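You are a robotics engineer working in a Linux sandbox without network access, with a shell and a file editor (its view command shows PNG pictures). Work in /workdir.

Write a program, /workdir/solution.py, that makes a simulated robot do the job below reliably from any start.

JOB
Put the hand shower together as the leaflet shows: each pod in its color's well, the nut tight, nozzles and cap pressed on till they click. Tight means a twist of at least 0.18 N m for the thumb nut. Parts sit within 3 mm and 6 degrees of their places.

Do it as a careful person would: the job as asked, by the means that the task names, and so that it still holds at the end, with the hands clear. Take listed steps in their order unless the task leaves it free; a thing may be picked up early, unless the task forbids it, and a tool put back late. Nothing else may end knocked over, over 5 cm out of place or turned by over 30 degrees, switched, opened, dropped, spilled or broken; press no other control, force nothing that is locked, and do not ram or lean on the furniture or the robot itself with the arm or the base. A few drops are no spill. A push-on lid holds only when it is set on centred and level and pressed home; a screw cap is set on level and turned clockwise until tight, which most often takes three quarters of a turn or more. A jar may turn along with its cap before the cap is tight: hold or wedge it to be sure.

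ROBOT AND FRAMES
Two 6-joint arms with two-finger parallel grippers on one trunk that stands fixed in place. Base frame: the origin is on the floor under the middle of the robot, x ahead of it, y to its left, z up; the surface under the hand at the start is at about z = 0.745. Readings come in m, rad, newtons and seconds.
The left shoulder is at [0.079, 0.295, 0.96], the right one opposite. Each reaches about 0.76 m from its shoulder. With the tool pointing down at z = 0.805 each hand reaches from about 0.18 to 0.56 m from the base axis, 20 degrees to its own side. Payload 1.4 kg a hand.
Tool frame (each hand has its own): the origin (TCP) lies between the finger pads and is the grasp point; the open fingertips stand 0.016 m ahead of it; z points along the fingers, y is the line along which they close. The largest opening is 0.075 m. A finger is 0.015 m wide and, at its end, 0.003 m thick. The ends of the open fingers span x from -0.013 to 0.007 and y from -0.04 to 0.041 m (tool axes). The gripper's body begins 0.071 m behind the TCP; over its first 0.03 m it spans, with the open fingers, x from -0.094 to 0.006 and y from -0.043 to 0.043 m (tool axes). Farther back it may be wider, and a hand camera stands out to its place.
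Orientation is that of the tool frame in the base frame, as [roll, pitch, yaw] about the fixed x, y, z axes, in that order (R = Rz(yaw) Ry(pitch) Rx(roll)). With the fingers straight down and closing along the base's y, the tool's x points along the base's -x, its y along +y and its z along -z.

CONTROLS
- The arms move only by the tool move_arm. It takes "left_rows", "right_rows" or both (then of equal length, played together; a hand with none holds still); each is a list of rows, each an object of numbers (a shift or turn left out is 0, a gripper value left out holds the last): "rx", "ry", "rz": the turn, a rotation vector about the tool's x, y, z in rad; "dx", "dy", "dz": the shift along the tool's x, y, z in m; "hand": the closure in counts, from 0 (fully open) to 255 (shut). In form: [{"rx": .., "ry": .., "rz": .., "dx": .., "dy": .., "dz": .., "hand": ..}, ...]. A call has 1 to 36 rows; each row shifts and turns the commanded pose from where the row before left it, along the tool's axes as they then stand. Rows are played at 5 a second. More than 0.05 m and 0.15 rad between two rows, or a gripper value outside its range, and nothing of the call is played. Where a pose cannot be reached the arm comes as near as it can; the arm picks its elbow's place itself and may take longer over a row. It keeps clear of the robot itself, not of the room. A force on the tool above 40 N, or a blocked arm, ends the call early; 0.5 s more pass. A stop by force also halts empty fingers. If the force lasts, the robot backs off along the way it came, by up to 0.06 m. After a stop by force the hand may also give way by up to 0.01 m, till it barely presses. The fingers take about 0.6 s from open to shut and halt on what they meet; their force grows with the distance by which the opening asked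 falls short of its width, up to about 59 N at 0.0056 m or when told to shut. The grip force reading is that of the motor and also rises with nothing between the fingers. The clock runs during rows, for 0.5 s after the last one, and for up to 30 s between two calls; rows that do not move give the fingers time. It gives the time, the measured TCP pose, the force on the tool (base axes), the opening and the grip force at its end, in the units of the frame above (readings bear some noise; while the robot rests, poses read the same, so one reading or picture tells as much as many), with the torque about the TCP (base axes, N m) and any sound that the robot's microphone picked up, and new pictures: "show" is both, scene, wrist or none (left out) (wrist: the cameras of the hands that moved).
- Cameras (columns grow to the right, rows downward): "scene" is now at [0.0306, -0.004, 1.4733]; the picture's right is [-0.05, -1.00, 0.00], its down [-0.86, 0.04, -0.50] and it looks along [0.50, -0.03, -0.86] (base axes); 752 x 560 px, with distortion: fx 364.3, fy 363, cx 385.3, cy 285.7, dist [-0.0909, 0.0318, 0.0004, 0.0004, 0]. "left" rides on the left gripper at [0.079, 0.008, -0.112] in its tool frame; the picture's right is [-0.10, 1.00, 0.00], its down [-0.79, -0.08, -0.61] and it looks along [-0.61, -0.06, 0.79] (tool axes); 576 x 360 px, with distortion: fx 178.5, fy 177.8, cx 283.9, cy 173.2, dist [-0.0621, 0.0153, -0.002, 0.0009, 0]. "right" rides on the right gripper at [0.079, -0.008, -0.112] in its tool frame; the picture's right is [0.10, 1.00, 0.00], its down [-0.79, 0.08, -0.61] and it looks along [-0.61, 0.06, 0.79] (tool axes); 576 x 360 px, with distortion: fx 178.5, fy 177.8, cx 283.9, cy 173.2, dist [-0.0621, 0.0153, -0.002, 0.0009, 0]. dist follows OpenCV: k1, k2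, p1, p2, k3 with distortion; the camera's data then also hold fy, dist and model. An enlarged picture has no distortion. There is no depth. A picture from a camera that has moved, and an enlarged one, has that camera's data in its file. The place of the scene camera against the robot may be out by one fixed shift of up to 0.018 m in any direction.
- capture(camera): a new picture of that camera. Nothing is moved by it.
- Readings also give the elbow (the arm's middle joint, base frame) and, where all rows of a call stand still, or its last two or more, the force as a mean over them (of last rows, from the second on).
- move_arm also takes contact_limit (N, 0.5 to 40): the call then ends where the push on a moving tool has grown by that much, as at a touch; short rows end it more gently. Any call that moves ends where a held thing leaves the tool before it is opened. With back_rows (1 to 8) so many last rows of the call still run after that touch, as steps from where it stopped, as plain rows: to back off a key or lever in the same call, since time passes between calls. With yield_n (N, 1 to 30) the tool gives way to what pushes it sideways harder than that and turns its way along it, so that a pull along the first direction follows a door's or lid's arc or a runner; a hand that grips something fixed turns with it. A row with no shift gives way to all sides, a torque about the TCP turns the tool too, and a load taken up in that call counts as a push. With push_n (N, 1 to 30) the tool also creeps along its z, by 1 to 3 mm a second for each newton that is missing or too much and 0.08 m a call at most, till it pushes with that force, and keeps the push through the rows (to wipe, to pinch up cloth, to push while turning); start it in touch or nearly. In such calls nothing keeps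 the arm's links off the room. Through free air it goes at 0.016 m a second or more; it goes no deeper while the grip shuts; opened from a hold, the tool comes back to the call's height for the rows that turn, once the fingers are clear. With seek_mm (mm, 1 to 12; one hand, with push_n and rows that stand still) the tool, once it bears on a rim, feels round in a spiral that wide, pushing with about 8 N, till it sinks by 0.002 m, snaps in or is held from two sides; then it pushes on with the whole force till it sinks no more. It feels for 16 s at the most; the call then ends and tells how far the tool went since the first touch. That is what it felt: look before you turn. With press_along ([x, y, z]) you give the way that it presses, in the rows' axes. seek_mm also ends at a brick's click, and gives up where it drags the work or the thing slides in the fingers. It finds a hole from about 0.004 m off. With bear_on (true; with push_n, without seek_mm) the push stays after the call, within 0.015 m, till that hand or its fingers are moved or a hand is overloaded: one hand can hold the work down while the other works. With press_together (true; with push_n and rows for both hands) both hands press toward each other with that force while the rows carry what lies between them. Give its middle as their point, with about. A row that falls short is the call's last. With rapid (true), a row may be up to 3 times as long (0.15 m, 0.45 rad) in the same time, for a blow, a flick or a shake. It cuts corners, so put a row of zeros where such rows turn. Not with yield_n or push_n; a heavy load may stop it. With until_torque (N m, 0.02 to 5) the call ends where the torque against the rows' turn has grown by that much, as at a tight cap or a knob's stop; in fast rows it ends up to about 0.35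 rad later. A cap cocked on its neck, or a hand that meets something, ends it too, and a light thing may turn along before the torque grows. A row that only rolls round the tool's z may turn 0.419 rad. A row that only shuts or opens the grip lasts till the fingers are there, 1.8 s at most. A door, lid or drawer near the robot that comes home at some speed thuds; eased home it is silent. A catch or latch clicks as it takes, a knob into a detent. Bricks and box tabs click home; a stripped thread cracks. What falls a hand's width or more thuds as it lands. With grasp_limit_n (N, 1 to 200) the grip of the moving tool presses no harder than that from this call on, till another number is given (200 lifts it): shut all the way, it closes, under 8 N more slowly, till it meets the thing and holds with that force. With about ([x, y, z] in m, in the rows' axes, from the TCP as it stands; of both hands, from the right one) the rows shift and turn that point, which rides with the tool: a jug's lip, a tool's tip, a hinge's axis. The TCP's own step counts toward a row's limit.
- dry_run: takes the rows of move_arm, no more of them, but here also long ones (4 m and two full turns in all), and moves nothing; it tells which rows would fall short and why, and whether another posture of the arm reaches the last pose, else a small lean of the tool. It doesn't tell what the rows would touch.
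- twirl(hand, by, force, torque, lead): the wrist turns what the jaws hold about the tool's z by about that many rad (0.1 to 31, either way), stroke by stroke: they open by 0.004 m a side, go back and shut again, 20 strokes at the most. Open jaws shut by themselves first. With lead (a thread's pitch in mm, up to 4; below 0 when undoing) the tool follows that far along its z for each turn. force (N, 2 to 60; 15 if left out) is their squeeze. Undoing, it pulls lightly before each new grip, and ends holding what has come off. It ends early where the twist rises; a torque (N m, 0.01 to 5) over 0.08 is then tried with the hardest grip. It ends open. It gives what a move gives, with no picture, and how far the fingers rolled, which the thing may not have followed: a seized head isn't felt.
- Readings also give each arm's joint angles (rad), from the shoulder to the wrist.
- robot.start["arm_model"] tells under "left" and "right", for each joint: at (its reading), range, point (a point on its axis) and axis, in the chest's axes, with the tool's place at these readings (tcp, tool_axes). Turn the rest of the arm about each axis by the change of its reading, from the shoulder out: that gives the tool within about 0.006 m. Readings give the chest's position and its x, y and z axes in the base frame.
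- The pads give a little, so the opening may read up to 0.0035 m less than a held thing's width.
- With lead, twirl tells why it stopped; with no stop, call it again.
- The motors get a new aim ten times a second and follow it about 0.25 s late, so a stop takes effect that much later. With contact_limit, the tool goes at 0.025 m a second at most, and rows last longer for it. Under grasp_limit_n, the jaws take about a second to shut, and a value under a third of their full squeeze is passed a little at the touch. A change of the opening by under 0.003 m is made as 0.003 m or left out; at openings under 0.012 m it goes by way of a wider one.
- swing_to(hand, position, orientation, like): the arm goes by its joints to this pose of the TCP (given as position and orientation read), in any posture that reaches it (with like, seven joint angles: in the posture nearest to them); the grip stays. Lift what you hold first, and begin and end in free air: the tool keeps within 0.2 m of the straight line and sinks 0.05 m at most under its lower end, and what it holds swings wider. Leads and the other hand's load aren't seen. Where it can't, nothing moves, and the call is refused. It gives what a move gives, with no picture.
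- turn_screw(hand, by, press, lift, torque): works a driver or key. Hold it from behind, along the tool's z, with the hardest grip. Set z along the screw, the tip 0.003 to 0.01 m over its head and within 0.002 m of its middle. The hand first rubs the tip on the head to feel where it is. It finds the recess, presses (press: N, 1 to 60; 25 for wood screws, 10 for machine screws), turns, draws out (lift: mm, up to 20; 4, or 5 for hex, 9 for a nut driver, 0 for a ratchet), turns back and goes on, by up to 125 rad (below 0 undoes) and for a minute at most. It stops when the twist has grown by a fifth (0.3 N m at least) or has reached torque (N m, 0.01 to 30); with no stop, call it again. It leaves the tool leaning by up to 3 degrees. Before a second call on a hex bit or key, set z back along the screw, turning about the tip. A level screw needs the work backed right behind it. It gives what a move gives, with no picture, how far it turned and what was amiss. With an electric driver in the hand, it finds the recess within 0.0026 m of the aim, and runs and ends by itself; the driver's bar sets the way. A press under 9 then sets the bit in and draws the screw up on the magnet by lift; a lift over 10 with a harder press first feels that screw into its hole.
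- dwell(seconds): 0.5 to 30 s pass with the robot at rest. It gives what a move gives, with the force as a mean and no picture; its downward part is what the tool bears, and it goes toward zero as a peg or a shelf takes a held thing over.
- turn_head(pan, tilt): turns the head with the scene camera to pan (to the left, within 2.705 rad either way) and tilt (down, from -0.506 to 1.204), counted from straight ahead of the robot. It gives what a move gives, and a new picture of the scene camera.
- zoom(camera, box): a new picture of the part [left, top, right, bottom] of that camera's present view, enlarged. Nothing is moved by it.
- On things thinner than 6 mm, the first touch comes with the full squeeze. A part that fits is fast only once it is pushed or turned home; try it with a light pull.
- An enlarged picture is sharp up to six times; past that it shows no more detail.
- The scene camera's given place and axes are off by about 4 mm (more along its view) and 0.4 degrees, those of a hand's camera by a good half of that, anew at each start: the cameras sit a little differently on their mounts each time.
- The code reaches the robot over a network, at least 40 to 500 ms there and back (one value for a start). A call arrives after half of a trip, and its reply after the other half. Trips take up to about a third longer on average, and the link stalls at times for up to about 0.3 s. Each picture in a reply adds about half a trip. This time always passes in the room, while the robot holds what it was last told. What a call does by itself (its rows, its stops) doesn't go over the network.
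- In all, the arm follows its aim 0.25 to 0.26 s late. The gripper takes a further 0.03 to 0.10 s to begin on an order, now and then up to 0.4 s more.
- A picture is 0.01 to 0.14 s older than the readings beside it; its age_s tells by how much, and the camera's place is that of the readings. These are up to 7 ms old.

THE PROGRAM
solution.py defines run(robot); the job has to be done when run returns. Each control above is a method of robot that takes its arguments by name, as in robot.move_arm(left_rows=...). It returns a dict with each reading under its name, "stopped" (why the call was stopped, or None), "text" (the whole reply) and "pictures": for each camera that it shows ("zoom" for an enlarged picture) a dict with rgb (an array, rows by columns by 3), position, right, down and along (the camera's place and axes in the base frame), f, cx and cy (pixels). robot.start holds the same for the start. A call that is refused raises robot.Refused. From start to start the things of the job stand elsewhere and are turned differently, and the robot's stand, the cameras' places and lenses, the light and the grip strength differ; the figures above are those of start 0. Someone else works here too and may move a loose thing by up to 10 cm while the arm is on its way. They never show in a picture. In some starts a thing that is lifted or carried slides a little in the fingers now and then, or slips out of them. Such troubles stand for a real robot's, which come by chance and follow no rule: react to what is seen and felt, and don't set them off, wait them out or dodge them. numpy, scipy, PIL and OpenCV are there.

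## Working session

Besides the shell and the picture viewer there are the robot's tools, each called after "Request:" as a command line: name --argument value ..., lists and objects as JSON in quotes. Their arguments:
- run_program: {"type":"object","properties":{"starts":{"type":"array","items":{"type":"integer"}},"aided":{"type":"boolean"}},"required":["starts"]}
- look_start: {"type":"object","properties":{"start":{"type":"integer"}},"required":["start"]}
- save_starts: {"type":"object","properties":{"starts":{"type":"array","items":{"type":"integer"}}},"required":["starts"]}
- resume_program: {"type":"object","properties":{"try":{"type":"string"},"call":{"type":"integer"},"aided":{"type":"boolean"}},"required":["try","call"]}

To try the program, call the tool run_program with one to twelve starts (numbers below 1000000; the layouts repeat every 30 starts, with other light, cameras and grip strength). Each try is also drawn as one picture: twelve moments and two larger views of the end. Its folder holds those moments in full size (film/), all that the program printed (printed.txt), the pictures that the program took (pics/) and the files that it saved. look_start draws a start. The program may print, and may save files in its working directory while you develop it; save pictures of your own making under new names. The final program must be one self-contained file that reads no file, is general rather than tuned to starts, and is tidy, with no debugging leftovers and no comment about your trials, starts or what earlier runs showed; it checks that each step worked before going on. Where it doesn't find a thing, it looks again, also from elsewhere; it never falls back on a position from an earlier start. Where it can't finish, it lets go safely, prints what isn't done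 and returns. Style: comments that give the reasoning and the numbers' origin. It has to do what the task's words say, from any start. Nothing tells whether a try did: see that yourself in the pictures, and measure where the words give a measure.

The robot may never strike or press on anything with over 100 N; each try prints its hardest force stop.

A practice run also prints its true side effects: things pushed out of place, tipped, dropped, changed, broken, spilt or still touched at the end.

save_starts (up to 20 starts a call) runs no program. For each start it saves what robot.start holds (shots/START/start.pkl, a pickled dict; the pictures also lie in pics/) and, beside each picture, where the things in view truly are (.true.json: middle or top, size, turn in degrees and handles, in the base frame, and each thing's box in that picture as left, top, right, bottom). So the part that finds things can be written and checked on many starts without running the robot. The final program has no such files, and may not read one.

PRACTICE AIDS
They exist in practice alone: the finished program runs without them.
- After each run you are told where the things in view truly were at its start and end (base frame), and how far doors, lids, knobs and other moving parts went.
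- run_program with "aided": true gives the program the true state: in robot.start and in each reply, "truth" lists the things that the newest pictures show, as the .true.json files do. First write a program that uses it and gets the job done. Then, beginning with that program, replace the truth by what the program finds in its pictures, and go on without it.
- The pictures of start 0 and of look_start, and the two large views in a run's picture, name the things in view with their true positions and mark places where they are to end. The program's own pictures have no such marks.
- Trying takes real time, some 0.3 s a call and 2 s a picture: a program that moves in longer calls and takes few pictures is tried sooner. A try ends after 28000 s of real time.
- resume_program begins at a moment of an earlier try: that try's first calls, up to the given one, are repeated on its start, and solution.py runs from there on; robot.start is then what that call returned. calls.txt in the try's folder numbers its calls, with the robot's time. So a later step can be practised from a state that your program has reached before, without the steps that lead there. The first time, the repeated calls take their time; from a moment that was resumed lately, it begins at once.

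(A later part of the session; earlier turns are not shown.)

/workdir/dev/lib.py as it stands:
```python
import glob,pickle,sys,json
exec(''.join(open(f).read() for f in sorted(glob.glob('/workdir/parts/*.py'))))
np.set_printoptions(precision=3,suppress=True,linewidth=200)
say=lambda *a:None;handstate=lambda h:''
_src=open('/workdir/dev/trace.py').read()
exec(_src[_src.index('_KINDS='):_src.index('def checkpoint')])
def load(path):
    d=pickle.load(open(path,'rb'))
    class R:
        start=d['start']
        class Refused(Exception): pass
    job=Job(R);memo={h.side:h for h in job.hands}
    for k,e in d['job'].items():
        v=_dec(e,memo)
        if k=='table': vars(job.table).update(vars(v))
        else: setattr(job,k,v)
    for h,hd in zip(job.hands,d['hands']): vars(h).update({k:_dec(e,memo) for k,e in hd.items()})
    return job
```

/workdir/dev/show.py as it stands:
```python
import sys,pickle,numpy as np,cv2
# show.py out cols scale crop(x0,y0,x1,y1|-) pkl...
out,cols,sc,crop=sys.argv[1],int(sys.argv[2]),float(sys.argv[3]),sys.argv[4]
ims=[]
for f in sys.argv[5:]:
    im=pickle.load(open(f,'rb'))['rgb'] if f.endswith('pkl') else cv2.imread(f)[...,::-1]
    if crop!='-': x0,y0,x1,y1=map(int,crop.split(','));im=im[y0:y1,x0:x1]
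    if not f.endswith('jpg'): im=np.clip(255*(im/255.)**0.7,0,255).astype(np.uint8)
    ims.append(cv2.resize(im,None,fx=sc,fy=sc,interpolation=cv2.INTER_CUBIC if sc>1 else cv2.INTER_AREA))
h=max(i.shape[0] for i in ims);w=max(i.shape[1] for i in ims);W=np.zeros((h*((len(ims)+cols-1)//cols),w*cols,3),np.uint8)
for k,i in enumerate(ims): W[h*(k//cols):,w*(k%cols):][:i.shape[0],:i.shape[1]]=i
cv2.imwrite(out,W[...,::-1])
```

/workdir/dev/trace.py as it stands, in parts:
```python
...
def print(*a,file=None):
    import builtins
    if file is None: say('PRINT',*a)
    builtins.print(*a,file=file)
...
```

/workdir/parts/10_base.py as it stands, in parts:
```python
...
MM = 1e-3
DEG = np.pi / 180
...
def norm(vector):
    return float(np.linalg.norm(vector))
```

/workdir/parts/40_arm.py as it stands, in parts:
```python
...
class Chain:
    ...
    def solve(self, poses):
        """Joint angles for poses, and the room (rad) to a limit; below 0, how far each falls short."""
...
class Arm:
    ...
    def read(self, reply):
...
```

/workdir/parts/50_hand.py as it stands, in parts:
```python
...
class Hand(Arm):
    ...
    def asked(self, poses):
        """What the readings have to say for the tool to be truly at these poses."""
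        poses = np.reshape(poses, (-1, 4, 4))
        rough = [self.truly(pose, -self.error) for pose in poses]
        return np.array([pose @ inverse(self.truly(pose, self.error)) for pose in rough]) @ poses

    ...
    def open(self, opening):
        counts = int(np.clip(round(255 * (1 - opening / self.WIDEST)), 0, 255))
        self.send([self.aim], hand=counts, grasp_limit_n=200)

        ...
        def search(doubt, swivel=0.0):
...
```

```bash
cd /workdir; cp -r parts old/parts_c12; cat dev/h5.py | head -20; ./py dev/h5.py 034 | tail -70; for d in runs/034_*; do echo $d; grep -E "roll .* twist" $d/log.txt | tail -7 | awk '{printf "%s/%s ", $6, $10} END {print ""}'; done
```

```text
import glob,re,sys,numpy as np
for d in sorted(glob.glob('runs/%s_start*'%sys.argv[1])):
    L=open(d+'/log.txt').read().splitlines();out=[];cur=None
    for l in L:
        if 'clicks_home' in l and '!!' not in l: cur=dict(k=l.split()[-1],g=[],snap=0,F=0);out.append(cur)
        if cur is None: continue
        if 'snap' in l: cur['snap']=1
        if ' press ' in l: cur['F']=int(float(l.split('press')[1].split()[0]))
        if ' stir ' in l: cur['stir']=1
        m=re.search(r'gauge \[\s*(\S+)\s+(\S+)\] h (\S+)',l)
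        if m: cur['g'].append((int(l.split()[0]),*map(float,m.groups())))
    print(d[-8:],' | '.join('%s%s%s%d %.1f/%.1f'%(c['k'][0],'' if c['snap'] else ' FAIL','s' if c.get('stir') else '',c['F'],np.hypot(*c['g'][-1][1:3]),c['g'][-1][3]) for c in out if c['g']))
start164 n14 0.7/53.1 | n14 0.6/53.2 | n14 0.6/53.2 | n14 0.9/52.8 | c8 0.8/78.2
start167 n14 0.2/53.6 | ns14 0.3/53.7 | n19 0.2/54.8 | n14 1.0/56.7 | c14 0.8/81.4
start170 n19 0.0/54.7 | n19 0.4/55.2 | n19 0.5/53.9 | n14 0.1/55.2 | c14 0.4/80.5
start172 n19 0.7/54.2 | n19 1.1/54.0 | n14 0.5/55.0 | n14 0.4/53.8 | c14 0.7/80.6
start173 n14 0.6/54.2 | n14 0.2/53.6 | n14 0.6/53.6 | n14 1.4/51.4 | c14 0.5/79.7
start178 n14 0.5/54.5 | n19 0.4/54.5 | n19 0.9/54.7 | ns14 0.6/54.2 | c14 0.9/79.3
start179 n14 0.6/53.9 | n19 0.6/54.1 | n14 0.5/55.0 | n14 0.6/54.7 | c14 0.9/80.2
start185 n14 0.6/54.9 | n14 0.9/53.0 | n14 0.7/53.9 | n14 0.4/54.5 | c14 1.2/81.9
start186 n14 1.1/53.9 | n14 0.3/53.1 | n14 1.1/52.4 | n14 0.5/53.6 | c8 0.7/79.4
start188 n14 0.6/53.4 | n14 1.0/52.7 | n14 0.4/52.9 | n19 0.1/54.6 | c8 0.8/81.5
start190 ns14 0.4/53.4 | n14 0.6/53.0 | n14 0.5/52.9 | n14 0.6/53.2 | c14 0.9/80.9
start192 n14 0.2/54.2 | n14 0.2/55.1 | n19 0.6/53.7 | n14 1.0/51.9 | c8 0.4/78.6
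runs/034_start164
0.02/5.83 -0.01/5.90 0.00/5.97 0.15/6.04 0.25/6.06 0.28/6.07 0.35/6.09 
runs/034_start167
0.06/5.90 0.03/5.97 0.10/6.04 0.18/6.06 0.21/6.07 0.26/6.09 0.33/6.11 
runs/034_start170
0.03/5.83 0.03/5.90 0.02/5.97 0.17/6.04 0.18/6.06 0.27/6.07 0.29/6.09 
runs/034_start172
0.03/5.70 -0.03/5.77 -0.01/5.83 -0.02/5.90 0.05/5.97 0.20/6.04 0.31/6.06 
runs/034_start173
-0.05/5.70 -0.01/5.77 0.02/5.83 -0.02/5.90 0.03/5.97 0.20/6.04 0.31/6.06 
runs/034_start178
0.01/5.90 0.10/5.97 0.16/5.99 0.18/6.01 0.24/6.02 0.28/6.04 0.35/6.06 
runs/034_start179
0.00/5.77 0.00/5.83 -0.03/5.90 0.06/5.97 0.18/6.04 0.26/6.06 0.35/6.07 
runs/034_start185
-0.00/5.77 -0.03/5.83 -0.01/5.90 0.05/5.97 0.20/6.04 0.20/6.06 0.30/6.07 
runs/034_start186
-0.02/5.77 -0.01/5.83 -0.02/5.90 0.06/5.97 0.16/6.04 0.21/6.06 0.29/6.07 
runs/034_start188
0.04/5.83 -0.00/5.90 0.01/5.97 0.21/6.04 0.22/6.06 0.27/6.07 0.36/6.09 
runs/034_start190
-0.02/5.77 0.02/5.83 0.01/5.90 0.06/5.97 0.21/6.04 0.28/6.06 0.34/6.07 
runs/034_start192
0.02/5.77 -0.01/5.83 0.02/5.90 0.04/5.97 0.25/6.04 0.27/6.06 0.30/6.07 
```

View /workdir/runs/034_start170/film.png

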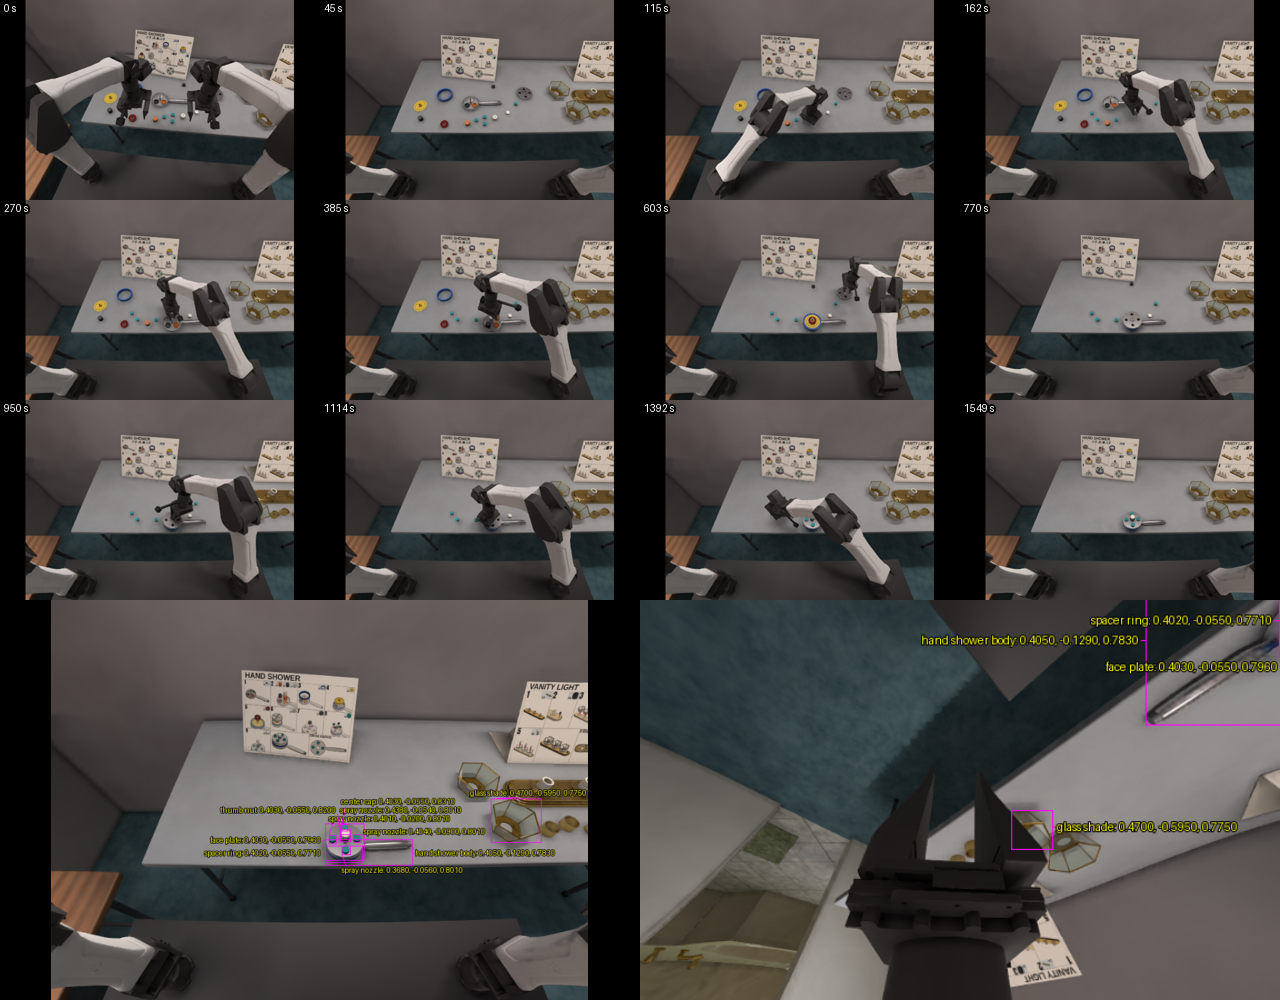

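```bash
cd /workdir && ctx(){ grep -n -B$3 -A$4 "PRINT Trouble" runs/034_start$1/log.txt | cut -c1-$2; }; ctx 170 200 22 5
```

```text
421-333   664    gauge [-1.9 -0.6] h 36.1 tcp[402.0 -52.4  73.2] foot[400.2 -52.7  36.1] lean 0.1 F[1.2 1.0 5.7] Mz -0.04 w 24.6
422-336   669   move to [402.4 -51.4 104.2] tcp[402.6 -51.9 104.0] F[ 1.0  1.3 -0.2] Mz -0.01 w 33.6
423-337   669   measure body q0.59 dx [ 1.0  0.3 -0.2 -1.3 -0.4 -1.3  0.2 -0.2  0.0] at [399.2 -53.0] -87.0 err [-3.2 -0.8 -3.6  0.8  1.9  1.4]
424-337   669   inspect face plate q0.61 [ 0.0 -0.0 -0.0 -0.0] model h 36.0
425-337   669  CHECKPOINT assemble face plate
426-337   669  assemble
427-337   669   ferry thumb nut@[700.6 -73.4] (right)
428-337   669    take right thumb nut@[700.6 -73.4] (0.3395,0.8727,1)
429-337   669     approach right thumb nut@[700.6 -73.4] [690.0 -77.1  17.4]
430-338   675      travel right to [646.7 -92.4  55.9] tcp[643.4 -92.5  51.8] F[-0.3  0.2 -0.2] Mz 0.01 w 33.6
431-340   676      recognise False 0 -0
432-340   676      measure thumb nut q0.55 dx [-1.6 -0.7 -0.0  2.1  0.9  1.2  0.2 -0.3  0.0] at [698.9 -74.0] -0.0 err [-1.1  0.0 -2.5  1.0  1.6  1.4]
433-341   686     move to [688.3 -77.8  17.4] tcp[687.6 -75.7  21.2] F[-1.6 -0.2  0.1] Mz 0.00 w 40.7
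434-342   686     measure thumb nut q0.46 dx [-0.1  0.3 -0.0  0.3 -1.0 -0.5 -0.3 -0.5 -0.1] at [698.9 -73.7] -0.0 err [-0.8 -0.9 -2.9  0.7  1.1  1.3]
435-343   689     move to [688.8 -78.8  15.0] tcp[688.9 -75.9  18.4] F[-5.7 -1.3  0.5] Mz -0.02 w 40.7
436-344   689     measure thumb nut q0.43 dx [-0.1  0.0  0.0  0.2  0.0 -0.2 -0.1 -0.1 -0.0] at [698.7 -73.7] -0.0 err [-0.5 -0.9 -3.2  0.6  1.0  1.3]
437-345   693     inch [-0.6 -1.2] tcp[687.3 -76.0  17.7] F[-0.5 -0.4 -0.1] Mz 0.02 w 40.7
438-346   695     shut tcp[687.6 -76.4  18.0] F[-0.5 -0.3 -0.3] Mz 0.02 w 0.0
439-347   697     move to [687.6 -76.4  63.0] tcp[687.9 -76.1  61.9] foot[698.8 -72.4  44.0] lean 0.2 F[-1.8  0.4 -0.6] Mz -0.03 w 0.0
440-347   697    !! take Trouble('the thumb nut is not in the fingers')
441-347   697   !! ferry Trouble('the thumb nut is not in the fingers')
442-347   697  !! assemble Trouble('the thumb nut is not in the fingers')
443:347   697  PRINT Trouble: the thumb nut is not in the fingers.
444-347   697  withdraw
445-350   702   move to [687.9 -75.7 120.0] tcp[688.5 -75.2 116.2] F[ 5.3  2.2 -0.2] Mz -0.03 w 9.9
446-350   702  survey
447-358   711   find  7 body@[401.6 -52.4] cap@[ 453.7 -167.0] nozzle@[422.3  43.1] nozzle@[424.4 157.7] thumb nut@[711.6 -68.6] nozzle@[469.4 200.7] nozzle@[ 543.3 -218.6]
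448-358   711  assemble
449-358   711   ferry thumb nut@[711.6 -68.6] (right)
450-358   711    take right thumb nut@[711.6 -68.6] (0.342,0.8727,1)
451-358   711     approach right thumb nut@[711.6 -68.6] [701.0 -72.4  17.4]
452-360   730      travel right to [657.8 -87.8  55.9] tcp[656.5 -87.7  57.3] F[-0.4  0.2 -0.5] Mz 0.01 w 9.9
453-362   732      recognise False 0 -0
454-362   732      measure thumb nut q0.60 dx [-0.5  0.8  0.0  0.6 -0.9 -0.2 -0.1 -1.0 -0.2] at [711.1 -67.9] 0.0 err [ 0.0 -1.8 -3.4  0.6  0.0  1.1]
455-363   742     move to [700.6 -71.6  17.4] tcp[700.5 -71.2  21.5] F[-3.5 -0.9  0.5] Mz 0.01 w 40.9
456-364   742     measure thumb nut q0.46 dx [-0.1 -0.1  0.0  0.4  0.4 -0.8 -0.2  0.0  0.0] at [711.1 -67.9] 0.0 err [ 0.4 -1.4 -4.2  0.4  0.1  1.1]
457-365   745     move to [700.5 -72.0  14.8] tcp[700.7 -71.1  20.0] F[-5.7 -2.0 -0.5] Mz -0.03 w 40.9
458-366   745     measure thumb nut q0.45 dx [-0.0  0.1  0.0  0.0 -0.1  0.1 -0.0  0.0 -0.0] at [711.0 -67.8] 0.0 err [ 0.4 -1.5 -4.2  0.3  0.1  1.1]
459-367   748     move to [700.4 -72.1  13.7] tcp[700.5 -71.2  18.1] F[-5.3 -2.0 -0.3] Mz 0.01 w 40.9
460-368   748     measure thumb nut q0.44 dx [ 0.0 -0.2  0.0  0.0  0.1  0.0 -0.1 -0.0  0.0] at [711.0 -68.0] 0.0 err [ 0.5 -1.4 -4.1  0.3  0.1  1.1]
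461-369   752     inch [-0.6 -0.9] tcp[700.0 -71.6  17.9] F[ 1.1  0.7 -0.5] Mz 0.01 w 40.9
462-370   754     shut tcp[700.0 -71.1  18.0] F[ 0.5  0.2 -0.4] Mz 0.00 w 0.0
463-371   756     move to [700.0 -71.1  63.0] tcp[699.7 -70.8  60.0] foot[710.5 -67.0  42.0] lean 0.1 F[ 5.6  2.2 -0.2] Mz -0.03 w 0.0
464-371   756    !! take Trouble('the thumb nut is not in the fingers')
465-371   756   !! ferry Trouble('the thumb nut is not in the fingers')
466-371   756  !! assemble Trouble('the thumb nut is not in the fingers')
467:371   756  PRINT Trouble: the thumb nut is not in the fingers.
468-371   756  withdraw
469-374   761   move to [697.9 -71.5 120.0] tcp[697.3 -71.9 114.8] F[-3.4 -2.7 -0.1] Mz 0.01 w 9.9
470-374   761  survey
471-382   770   find  7 body@[401.6 -52.4] cap@[ 453.7 -167.0] nozzle@[422.3  43.1] nozzle@[424.4 157.6] nozzle@[469.4 200.7] thumb nut@[726.4 -62.1] nozzle@[ 543.3 -218.6]
472-382   770  assemble
```

```bash
cd /workdir && sed -n 472,500p runs/034_start170/log.txt | cut -c1-200; ./py dev/show.py v/a.png 3 1.0 - runs/034_start170/fit/{340,344,362,368}.jpg $(ls runs/034_start170/fit/3[89]*.jpg | grep -v view | head -2)
```

```text
382   770  assemble
382   770   ferry thumb nut@[726.4 -62.1] (right)
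382   770    drag thumb nut@[726.4 -62.1]
382   770     approach right thumb nut@[726.4 -62.1] [729.1 -60.0  24.8]
384   791      travel right to [666.3 -82.6  63.3] tcp[666.2 -83.2  64.0] F[-0.8 -1.5 -0.6] Mz -0.01 w 9.9
386   792      recognise False 0 -0
386   792      measure thumb nut q0.64 dx [ 0.5  0.4  0.0 -1.2 -0.7  3.9  0.7 -0.2 -0.1] at [726.9 -61.7] 0.0 err [-0.7 -2.1 -0.2  1.0 -0.1  1.1]
388   803     move to [732.2 -58.5  36.8] tcp[732.8 -55.0  42.0] F[-2.8 -0.6  1.0] Mz 0.01 w 0.0
389   803     measure thumb nut q0.59 dx [-0.2 -0.1 -0.0  0.9  0.4 -0.7  0.1 -0.4 -0.0] at [726.7 -61.8] -0.0 err [ 0.1 -1.7 -0.9  1.2 -0.5  1.1]
390   806     move to [731.8 -60.9  33.3] tcp[732.2 -57.9  37.4] F[-1.4 -0.1  0.7] Mz 0.02 w 0.0
391   806     measure thumb nut q0.55 dx [-0.8 -0.6 -0.0  0.6  0.6  0.0  0.0  0.1 -0.0] at [725.9 -62.4] -0.0 err [ 0.7 -1.0 -0.9  1.2 -0.4  1.0]
392   809     dip 0.01258 [ 1.0  0.0 15.5] tcp[730.4 -58.4  27.6] F[-3.0 -0.5  1.7] Mz 0.04 w 0.0
393   811     dip 0.003776 [ 1.0  0.0 15.5] tcp[730.0 -58.7  24.6] F[-3.0 -1.1  1.9] Mz -0.04 w 0.0
394   815     move to [659.4 -84.0  24.6] tcp[661.0 -84.0  25.8] F[ 4.8  1.4 -1.1] Mz 0.03 w 0.0
396   818     move to [661.2 -84.5  60.9] tcp[663.5 -84.3  63.3] F[ 0.0 -0.5 -0.1] Mz 0.01 w 0.0
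397   818     recognise False 0 -0
397   818     measure thumb nut q0.60 dx [ 3.7  0.6  0.0 -1.2 -0.4  1.9  0.1 -0.2  0.0] at [659.0 -87.1] -0.0 err [-0.5 -1.4  1.0  1.3 -0.6  1.1]
397   818    take right thumb nut@[659.0 -87.1] (0.3431,0.6981,1)
397   818     approach right thumb nut@[659.0 -87.1] [650.3 -90.2  18.6]
398   828      travel right to [ 619.9 -101.1   57.1] tcp[617.4 -99.3  57.0] F[-0.9  0.0 -1.1] Mz -0.02 w 0.0
400   829      recognise False 0 -0
400   829      measure thumb nut q0.63 dx [ 2.5 -1.2  0.0 -3.1  1.7 -0.2 -0.0  0.9  0.2] at [661.5 -88.4] -0.0 err [-3.6  0.3  0.8  1.3  0.3  1.3]
401   839     move to [652.8 -91.4  18.6] tcp[653.4 -89.0  21.5] F[-2.7  0.1  0.4] Mz 0.01 w 40.0
402   839     measure thumb nut q0.45 dx [-0.2  0.4  0.0  1.0 -1.5 -3.0 -0.5  0.1  0.1] at [661.3 -87.9] -0.0 err [-2.6 -1.2 -2.2  0.7  0.4  1.4]
403   842     inch [-1.2 -0.9] tcp[653.5 -89.9  21.7] F[-3.7 -1.4 -0.1] Mz 0.02 w 40.0
404   845     move to [652.2 -92.6  16.6] tcp[652.5 -91.8  17.9] F[ 4.2  0.5 -0.5] Mz 0.01 w 40.0
405   845     measure thumb nut q0.46 dx [ 0.1  0.2  0.0  0.1 -0.1 -0.6 -0.2  0.1  0.0] at [661.4 -87.7] 0.0 err [-2.5 -1.3 -2.7  0.6  0.4  1.4]
406   849     inch [0.9 0.9] tcp[652.0 -91.4  17.8] F[-0.5 -0.4  0.0] Mz -0.02 w 40.0
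407   851     shut tcp[652.1 -91.0  18.1] F[-1.9 -0.5 -0.1] Mz -0.02 w 26.2
```

View /workdir/v/a.png

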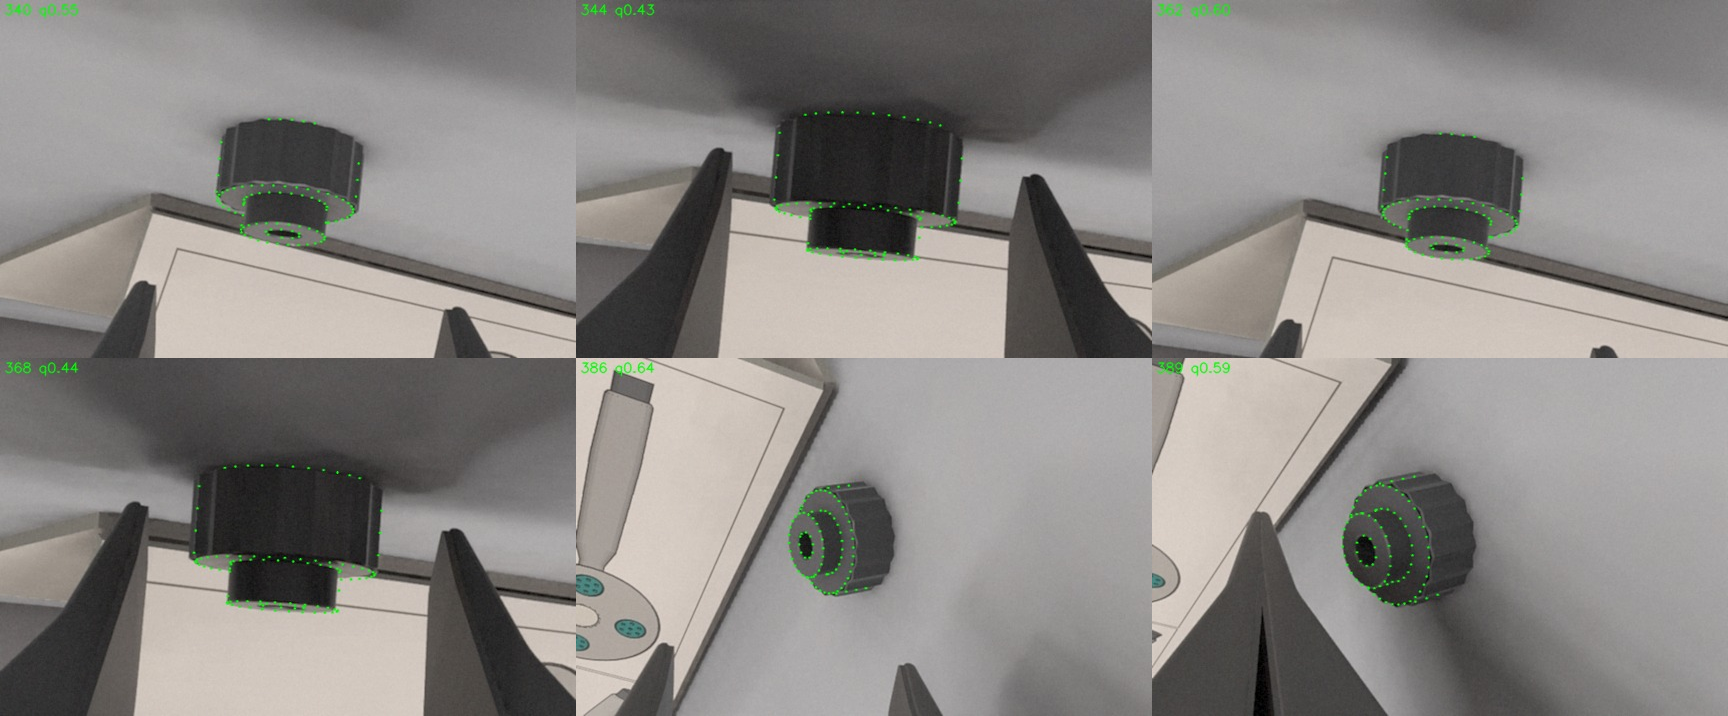

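```bash
cd /workdir && ctx(){ echo == $1; grep -n -B$3 -A$4 "PRINT Trouble" runs/034_start$1/log.txt | cut -c1-$2; }; ctx 178 190 12 9; ctx 190 190 12 9; ctx 188 190 8 8
```

```text
== 178
98- 89   172     measure body q0.62 dx [-0.1 -0.1 -0.0  0.1  0.1 -0.0 -0.0 -0.0  0.0] at [361.2 -52.8] 80.3 err [-7.1  2.2 -4.8  1.1 -0.6  1.3]
99- 89   172    gauge [-1.8  2.4] h 21.3 tcp[371.0 -78.1  50.8] foot[372.7 -81.4  21.3] lean 1.0 F[-2.0  1.5 -1.4] Mz -0.03 w 26.8
100- 90   175    dip 0.01483 [ 5.6 -0.1 29.2] tcp[368.9 -75.4  39.2] foot[370.3 -78.2   9.6] lean 0.9 F[-0.6  1.4  1.2] Mz 0.00 w 26.8
101- 91   175     feel q0.43 dx [-0.1 -0.0  0.1 -0.0  0.0  0.0] grip [ 5.6 -0.1 29.3]
102- 91   175     measure body q0.61 dx [-0.3 -0.0 -0.1  0.1  0.0  0.7  0.0  0.1  0.0] at [360.9 -52.8] 80.2 err [-7.0  2.2 -4.1  1.1 -0.6  1.4]
103- 91   175    gauge [ 0.6 -0.5] h 10.5 tcp[368.6 -75.7  40.2] foot[370.0 -78.5  10.5] lean 1.1 F[-0.6  1.4  1.2] Mz 0.00 w 26.8
104- 92   178    move to [369.3 -75.7  31.6] tcp[370.2 -75.8  34.8] foot[371.7 -79.1   5.2] lean 0.5 F[0.1 0.4 3.8] Mz 0.06 w 26.8
105- 93   178     feel q0.09 dx [ 2.6 -5.1  0.5  0.3  4.6 -2.8] grip [ 5.6 -0.1 29.3]
106- 94   178     feel q0.07 dx [ 0.1 -4.8 -1.2  0.2  6.5 -2.4] grip [ 5.6 -0.1 29.3]
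107- 94   178    !! gauge Trouble('the black pod has shifted in the fingers')
108- 94   178   !! slides_home Trouble('the black pod has shifted in the fingers')
109- 94   178  !! assemble Trouble('the black pod has shifted in the fingers')
110: 94   178  PRINT Trouble: the black pod has shifted in the fingers.
111- 94   178  withdraw
112- 95   184   move to [369.8 -76.2 134.7] tcp[369.3 -75.6 132.1] foot[370.5 -78.7 102.4] lean 0.6 F[ 2.1 -2.2 -0.2] Mz -0.02 w 26.8
113- 95   184   put left T[547.6 234.3]/0
114- 96   188    travel left to [544.0 234.9  79.6] tcp[545.6 234.3  79.8] foot[549.2 233.8  50.1] lean 0.2 F[-2.4  0.7 -1.1] Mz 0.00 w 26.8
115- 97   188    feel q0.87 dx [ 0.1  0.0 -0.1 -0.1 -0.2  0.2] grip [ 5.6 -0.0 29.2]
116- 98   191    move to [544.2 234.9  37.5] tcp[542.3 233.2  35.6] foot[545.5 232.6   6.1] lean 0.4 F[-0.3  0.4  0.5] Mz -0.01 w 26.8
117- 99   192    move to [544.2 234.9  24.5] tcp[544.3 234.3  26.2] foot[547.7 233.7  -3.3] lean 0.1 F[-0.1 -0.9  2.3] Mz 0.01 w 26.8
118-102   196    move to [544.1 233.5  55.2] tcp[543.5 232.4  53.8] F[ 1.6 -0.3 -0.5] Mz -0.03 w 35.9
119-103   196     busyness 26.0 0.93
== 190
95- 86   183     measure body q0.62 dx [-0.0  0.0 -0.0  0.0 -0.0  0.0  0.0  0.0  0.0] at [ 316.1 -111.1] 104.3 err [  7.7 -14.6  -2.0  -2.9   4.0  -1.8]
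96- 86   183    gauge [-2.4  3.8] h 23.7 tcp[ 335.8 -132.6   53.2] foot[ 338.0 -134.9   23.7] lean 0.2 F[-0.2  0.0 -0.2] Mz 0.00 w 26.5
97- 87   186    dip 0.01723 [ 5.7 -0.2 29.1] tcp[ 333.5 -129.2   39.6] foot[ 335.3 -130.8   10.1] lean 1.5 F[0.3 1.4 1.1] Mz -0.02 w 26.5
98- 88   186     feel q0.45 dx [ 0.0 -0.0 -0.1 -0.0  0.1  0.0] grip [ 5.8 -0.2 28.9]
99- 88   186     measure body q0.60 dx [ 0.0  0.3  0.3 -0.0 -0.1  0.7  0.1 -0.0 -0.0] at [ 316.1 -110.8] 104.6 err [  7.7 -14.7  -1.3  -2.8   4.0  -1.9]
100- 88   186    gauge [ 0.5 -0.3] h 10.3 tcp[ 333.5 -128.9   39.8] foot[ 335.2 -130.4   10.3] lean 1.8 F[0.3 1.4 1.1] Mz -0.02 w 26.5
101- 89   189    move to [ 333.5 -128.5   31.3] tcp[ 334.3 -129.0   36.4] foot[ 336.6 -131.3    7.1] lean 0.3 F[ 3.0 -3.8  0.8] Mz -0.04 w 26.5
102- 90   189     feel q0.12 dx [ 9.6 -6.1  1.9  0.3 -1.9 -2.9] grip [ 5.8 -0.2 28.9]
103- 91   189     feel q0.05 dx [-4.0 -4.3 -3.3  0.1  4.9 -1.3] grip [ 5.8 -0.2 28.9]
104- 91   189    !! gauge Trouble('the black pod has shifted in the fingers')
105- 91   189   !! slides_home Trouble('the black pod has shifted in the fingers')
106- 91   189  !! assemble Trouble('the black pod has shifted in the fingers')
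107: 91   189  PRINT Trouble: the black pod has shifted in the fingers.
108- 91   189  withdraw
109- 92   196   move to [ 334.1 -128.8  134.4] tcp[ 334.2 -127.8  132.6] foot[ 336.5 -130.1  103.3] lean 0.1 F[-0.8  1.2 -0.5] Mz 0.01 w 26.5
110- 92   196   put left T[527.1 176.2]/0
111- 93   200    travel left to [524.0 177.0  79.3] tcp[522.7 177.1  77.3] foot[525.6 176.5  48.0] lean 0.3 F[ 1.4 -0.2  0.3] Mz 0.01 w 26.5
112- 94   200    feel q0.84 dx [-0.1  0.0  0.2 -0.1 -0.2  0.2] grip [ 5.6 -0.2 29.2]
113- 95   202    move to [523.8 177.0  37.5] tcp[520.7 176.6  37.7] foot[523.7 175.7   8.1] lean 0.5 F[-0.4 -0.1  0.7] Mz -0.01 w 26.5
114- 96   204    move to [523.8 177.0  24.5] tcp[522.5 177.2  26.2] foot[525.6 176.4  -3.3] lean 0.2 F[-1.2  1.1  3.8] Mz 0.02 w 26.5
115- 99   208    move to [521.7 176.1  55.7] tcp[522.2 175.7  56.3] F[ 1.8  0.5 -0.1] Mz 0.01 w 35.9
116-100   208     busyness 26.0 0.97
--
654-511  1123     move to [620.8 -36.1  24.2] tcp[626.0 -41.8  21.3] F[-2.5 -1.7  0.3] Mz 0.05 w 35.5
655-512  1123     measure nozzle q0.58 dx [-0.1  0.0 -0.0  0.0 -0.0 -0.1 -0.0  0.0 -0.0] at [631.2 -36.1] -0.0 err [ 12.9 -14.1  -1.9   2.9  -1.5   0.6]
656-513  1126     move to [620.7 -35.5  24.5] tcp[626.5 -40.7  21.6] F[ 0.1 -0.1  1.0] Mz 0.04 w 35.5
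657-514  1126     measure nozzle q0.59 dx [ 0.4 -0.1 -0.0 -0.1  0.0 -0.2 -0.0 -0.0  0.0] at [631.6 -36.2] -0.0 err [ 12.8 -14.1  -2.1   2.9  -1.5   0.6]
658-515  1129     move to [621.0 -35.4  24.7] tcp[626.6 -40.4  22.6] F[-3.2 -2.0  0.4] Mz -0.02 w 35.5
659-516  1129     measure nozzle q0.56 dx [-0.1 -0.6 -0.0  0.0  0.1  0.2 -0.0  0.0  0.0] at [631.5 -36.8] -0.0 err [ 12.8 -14.0  -1.9   2.8  -1.5   0.7]
660-517  1133     inch [-1.8  1.0] tcp[632.8 -38.3  32.1] F[-4.0 -2.0  0.7] Mz 0.01 w 35.5
661-518  1134     shut tcp[633.9 -38.3  32.7] F[-1.8 -0.6  0.7] Mz -0.01 w 0.0
662-519  1137     move to [633.9 -38.3  77.7] tcp[643.7 -35.9  94.2] foot[643.3 -35.7  61.4] lean 2.1 F[0.2 0.1 1.6] Mz -0.04 w 0.0
663-519  1137    !! take Trouble('the nozzle is not in the fingers')
664-519  1137   !! ferry Trouble('the nozzle is not in the fingers')
665-519  1137  !! assemble Trouble('the nozzle is not in the fingers')
666:519  1137  PRINT Trouble: the nozzle is not in the fingers.
667-519  1137  withdraw
668-522  1141   move to [645.3 -37.4 121.2] tcp[646.6 -38.4 112.0] F[-5.2 -2.2 -1.2] Mz -0.03 w 10.1
669-522  1141  survey
670-530  1150   find  3 body@[ 320.1 -119.4] cap@[ 556.2 -385.4] nozzle@[631.1 -36.9]
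671-530  1150  assemble
672-530  1150   ferry nozzle@[631.1 -36.9] (right)
673-530  1150    take right nozzle@[631.1 -36.9] (0.9846,0.6981,1)
674-530  1150     approach right nozzle@[631.1 -36.9] [626.0 -44.6  21.5]
675-532  1171      travel right to [610.6 -67.6  54.5] tcp[611.2 -68.0  55.7] F[-1.3 -0.2 -1.3] Mz 0.02 w 10.1
== 188
232-180   327    move to [628.8 359.8  20.2] tcp[627.7 357.9  17.9] F[ 4.2 -0.3  1.8] Mz 0.03 w 33.4
233-181   327    measure spreader plate q0.70 dx [ 1.3  0.3  0.0 -1.0 -0.2 -0.6  0.1  0.0 -0.0] at [635.0 358.9] 0.0 err [ 3.2  5.7 -4.5  4.1 -3.1  1.0]
234-182   330    move to [631.2 360.3  22.0] tcp[634.6 358.1  22.3] F[ 4.0  0.0 -0.9] Mz 0.04 w 33.4
235-183   330    measure spreader plate q0.70 dx [ 3.1  0.6  0.0 -1.6 -0.3 -0.5 -0.0 -0.0 -0.0] at [638.0 359.5] 0.0 err [ 1.5  5.4 -5.0  4.1 -3.1  1.0]
236-184   333    inch [2.2 1.3] tcp[638.3 357.9  32.5] F[-5.0  0.7  1.0] Mz -0.02 w 33.4
237-184   333    !! move Trouble('the left arm cannot reach that far')
238-184   333   !! take Trouble('the left arm cannot reach that far')
239-184   333  !! assemble Trouble('the left arm cannot reach that far')
240:184   333  PRINT Trouble: the left arm cannot reach that far.
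241-184   333  withdraw
242-187   338   move to [605.2 354.2 121.8] tcp[603.5 354.2 119.0] F[-0.4 -0.3 -0.3] Mz 0.00 w 42.4
243-187   338  survey
244-195   345   find  10 spreader plate@[628.0 353.4] rotor@[419.8 179.5] body@[309.6  85.6] face plate@[ 458.8 -274.5] nozzle@[362.0  -0.5] cap@[ 376.6 -162.5] thumb nut@[415.1 -93.3] nozzl
245-195   345  assemble
246-195   345   ferry spreader plate@[628.0 353.4] (left)
247-195   345    take left spreader plate@[628.0 353.4] (0.6081,0.4189,1)
248-195   345     approach left spreader plate@[628.0 353.4] [623.6 350.3  21.6]
```

```bash
cd /workdir && sed -n 640,654p runs/034_start190/log.txt | cut -c1-200; grep -E "^ *(51[3-8])\b" runs/034_start190/calls.txt | cut -c1-400; cat > /tmp/t.py <<'EOF'
exec(open('/workdir/dev/lib.py').read())
job=load(sorted(glob.glob('runs/034_start190/ck_*.pkl'))[0])
h=job.hands[1];print(h.chain.limits)
for n in (512,514,516):
    r=pickle.load(open('runs/034_start190/fit/%03d.pkl'%n,'rb'))['rec'][0]['hand']
    h.error=np.array([12.8,-14,-1.9,2.8,-1.5,0.7])*[MM,MM,MM,DEG,DEG,DEG]
    print(h.chain.solve(h.asked(r['true'])))
EOF
./py /tmp/t.py; ./py dev/show.py v/a.png 3 1.0 - runs/034_start178/fit/{091,093,094}.jpg runs/034_start190/fit/{088,090,091}.jpg
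```

```text
499  1096   ferry nozzle@[631.1 -37.0] (right)
499  1096    take right nozzle@[631.1 -37.0] (0.4609,0.5585,1)
499  1096     approach right nozzle@[631.1 -37.0] [624.5 -40.3  22.7]
500  1103      travel right to [606.0 -49.4  55.7] tcp[609.6 -52.0  52.8] F[-0.2 -0.2 -0.8] Mz 0.00 w 29.6
502  1104      recognise False 0 -0
502  1104      measure nozzle q0.72 dx [ 0.7 -0.4 -0.0 -0.8  0.5 -0.4  0.7  0.6  0.1] at [631.8 -37.4] -0.0 err [ 12.6 -13.3  -2.1   2.8  -1.6   0.7]
503  1108     move to [625.2 -40.7  22.7] tcp[630.4 -43.2  23.3] F[-4.2 -2.3 -0.1] Mz 0.01 w 35.5
504  1108     measure nozzle q0.62 dx [ 0.0  0.0 -0.0 -0.1 -0.1  0.3  0.1  0.0 -0.0] at [631.8 -37.4] -0.0 err [ 12.6 -13.3  -1.8   2.9  -1.5   0.7]
505  1111     inch [-4.6  3.3] tcp[632.2 -39.4  30.6] F[-5.4 -2.5  1.0] Mz -0.01 w 35.5
506  1114     move to [621.8 -39.0  22.2] tcp[628.0 -42.7  18.3] F[-3.4 -1.6 -0.1] Mz 0.02 w 35.5
507  1114     measure nozzle q0.58 dx [-0.4  1.2 -0.0  0.3 -0.8 -0.0  0.0  0.0 -0.1] at [631.4 -36.2] -0.0 err [ 12.8 -14.1  -1.8   2.9  -1.5   0.6]
508  1117     move to [620.8 -37.0  24.0] tcp[625.8 -42.5  22.1] F[-1.2 -1.2 -0.8] Mz -0.01 w 35.5
509  1117     measure nozzle q0.60 dx [-0.0  0.1 -0.0  0.0 -0.0  0.0 -0.0  0.0 -0.0] at [631.4 -36.1] -0.0 err [ 12.9 -14.1  -1.8   2.9  -1.5   0.6]
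510  1121     inch [-1.1  3.9] tcp[633.3 -38.5  30.6] F[-6.0 -2.8  0.1] Mz -0.01 w 35.5
511  1123     move to [620.8 -36.1  24.2] tcp[626.0 -41.8  21.3] F[-2.5 -1.7  0.3] Mz 0.05 w 35.5
513 1125.8 s move_arm
514 1126.1 s zoom
515 1128.8 s move_arm
516 1129.0 s zoom
517 1132.6 s move_arm
518 1134.4 s move_arm
[[-2.583  3.019]
 [-1.536  2.059]
 [ 0.45   3.054]
 [-1.536  1.536]
 [ 0.035  3.107]
 [-2.059  2.059]]
(array([[0.445, 1.217, 0.818, 0.499, 1.548, 0.016]]), array([0.368]))
(array([[0.448, 1.228, 0.793, 0.516, 1.552, 0.017]]), array([0.343]))
(array([[0.447, 1.215, 0.815, 0.497, 1.549, 0.017]]), array([0.365]))
```

View /workdir/v/a.png

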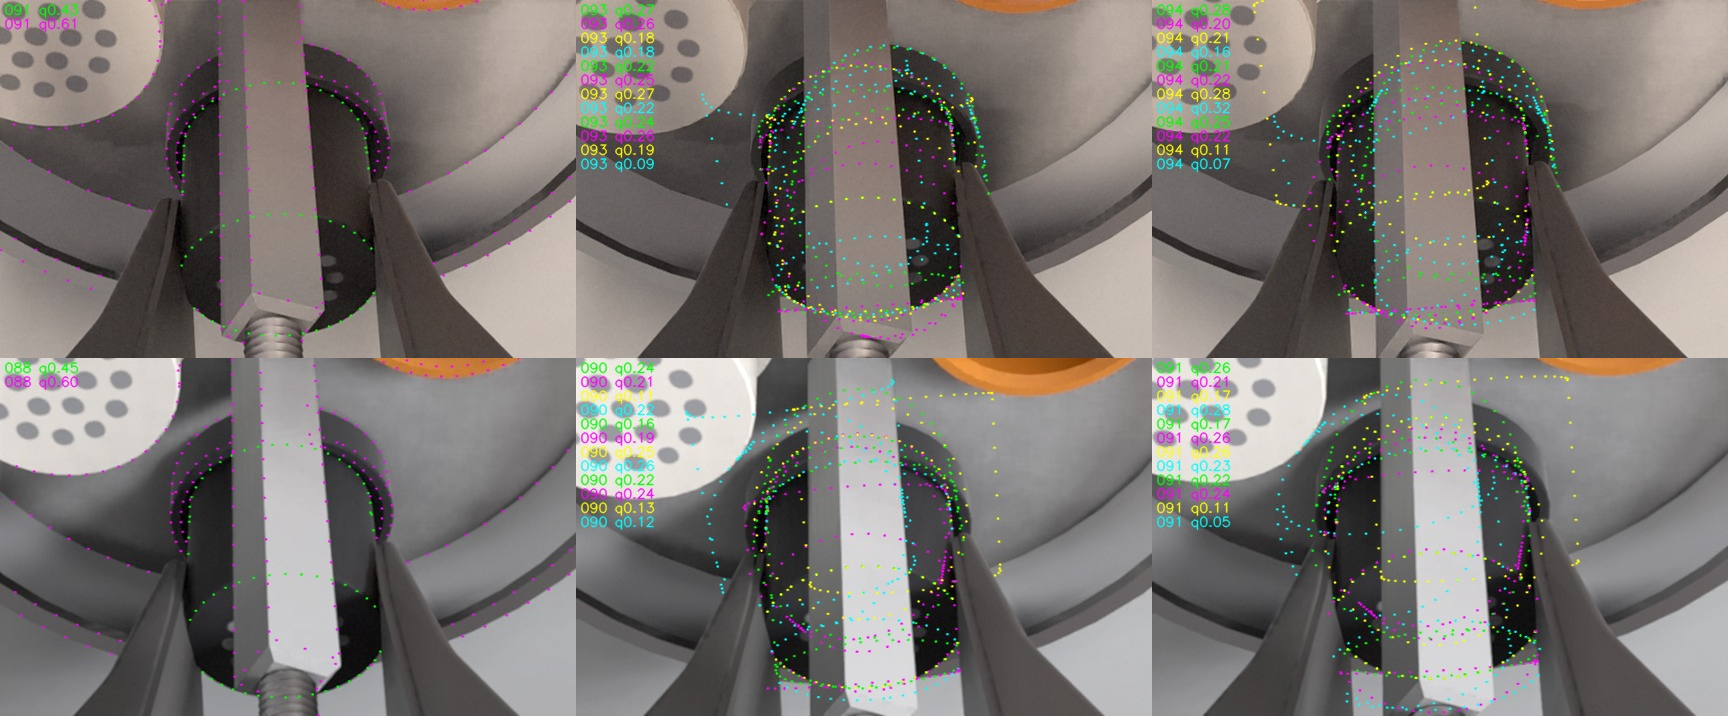

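```bash
cd /workdir && cat > dev/l1.py <<'EOF'
import glob,re,sys,numpy as np
rows=[]
for d in sorted(glob.glob('runs/03[24]_start*')):
    last=None;side=None;tilt=0;corr=np.zeros(3);err=None
    for l in open(d+'/log.txt'):
        m=re.search(r'travel (left|right)',l)
        if m: side=m.group(1)
        m=re.search(r'take \w+ .*\((\S+),(\S+),\S+\)',l)
        if m: tilt=float(m.group(2))
        m=re.search(r'tcp\[\s*(\S+)\s+(\S+)\s+(\S+)\]',l)
        if ' inch ' in l and m and last is not None:
            p=np.array(m.groups(),float);a=np.array(re.search(r'inch \[\s*(\S+)\s+(\S+)\]',l).groups(),float)
            hub=np.array([79,295 if side=='left' else -295]);r=p[:2]-hub;R=np.linalg.norm(r);r/=R
            dv=p-last-corr;rows.append((d[-3:],int(l.split()[0]),side,R,tilt*57.3,(dv[:2]-a)@r,dv[2],a@r,'foot' in l))
        if m: last=np.array(m.groups(),float);corr=np.zeros(3)
        m=re.search(r'measure .* dx \[(.*?)\]',l)
        if m: corr+=np.array(m.group(1).split(),float)[3:6]
A=np.array([r[3:] for r in rows],float)
for lo,hi in ((0,300),(300,350),(350,400),(400,450),(450,500),(500,550),(550,600),(600,700)):
    s=(A[:,0]>=lo)&(A[:,0]<hi)
    if s.any(): print(lo,s.sum(),'radial %.1f+-%.1f  z %.1f+-%.1f max %.1f'%(A[s,2].mean(),A[s,2].std(),A[s,3].mean(),A[s,3].std(),abs(A[s,3]).max()))
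for r in rows:
    if abs(r[6])>3: print(r[:3],*('%.1f'%x for x in r[3:]))
EOF
./py dev/l1.py
```

```text
0 36 radial -0.6+-1.5  z -0.0+-1.1 max 2.9
300 137 radial -0.1+-1.7  z -0.0+-0.6 max 2.9
350 199 radial -0.6+-1.6  z 0.4+-0.8 max 4.3
400 279 radial -0.7+-1.4  z 0.1+-1.2 max 5.1
450 102 radial -0.4+-1.3  z 0.3+-1.4 max 5.3
500 25 radial -0.5+-0.8  z 0.1+-1.2 max 3.1
550 17 radial 0.1+-1.5  z 1.6+-3.1 max 10.7
600 31 radial 1.0+-2.3  z 1.3+-3.0 max 9.3
('150', 181, 'left') 415.9 0.0 -1.6 -3.1 3.0 1.0
('150', 207, 'left') 417.1 0.0 -2.0 -3.2 2.0 1.0
('152', 118, 'left') 444.6 0.0 -3.9 -5.1 1.5 0.0
('153', 132, 'left') 445.7 0.0 -4.1 -3.3 1.0 0.0
('153', 135, 'left') 446.6 0.0 -3.4 -3.9 2.3 0.0
('153', 138, 'left') 447.2 0.0 -2.3 -3.7 2.2 0.0
('156', 136, 'left') 441.9 0.0 -4.5 -4.6 1.9 1.0
('156', 597, 'right') 652.8 46.0 2.6 5.8 -0.9 0.0
('157', 482, 'right') 514.5 16.0 -0.8 -3.1 -3.6 0.0
('161', 515, 'right') 591.4 32.0 1.1 5.1 4.1 0.0
('161', 518, 'right') 592.2 32.0 1.8 4.4 1.5 0.0
('161', 521, 'right') 594.0 32.0 3.6 6.3 -2.3 0.0
('163', 242, 'left') 462.0 0.0 0.0 3.8 2.4 1.0
('163', 510, 'left') 658.9 40.0 1.8 5.1 0.7 0.0
('163', 576, 'right') 425.7 0.0 3.7 4.4 -1.5 0.0
('164', 170, 'left') 463.0 0.0 0.7 3.3 -1.3 0.0
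('167', 477, 'right') 497.6 0.0 -2.7 -4.1 -1.6 0.0
('167', 480, 'right') 496.4 0.0 -4.6 -5.3 -2.1 0.0
('170', 403, 'right') 610.0 40.0 0.8 3.2 -1.4 0.0
('185', 192, 'left') 392.3 0.0 2.8 3.7 -1.4 1.0
('185', 194, 'left') 393.1 0.0 2.6 4.3 -1.5 1.0
('185', 200, 'left') 391.2 0.0 1.5 3.1 -2.1 1.0
('185', 416, 'left') 409.0 0.0 -4.6 -4.2 1.9 1.0
('185', 444, 'right') 474.0 0.0 2.2 4.6 0.2 1.0
('185', 505, 'right') 447.1 0.0 1.9 4.4 -3.2 1.0
('186', 391, 'right') 468.9 0.0 5.9 5.1 -5.2 0.0
('186', 421, 'right') 443.6 0.0 3.9 3.2 -3.0 0.0
('186', 526, 'right') 392.1 0.0 5.4 3.3 -4.4 1.0
('188', 184, 'left') 562.8 16.0 2.9 10.7 2.3 0.0
('190', 505, 'right') 609.4 32.0 6.2 7.0 -2.8 0.0
('190', 510, 'right') 610.8 32.0 7.8 8.5 0.6 0.0
('190', 517, 'right') 610.4 32.0 7.7 9.3 -1.2 0.0
```

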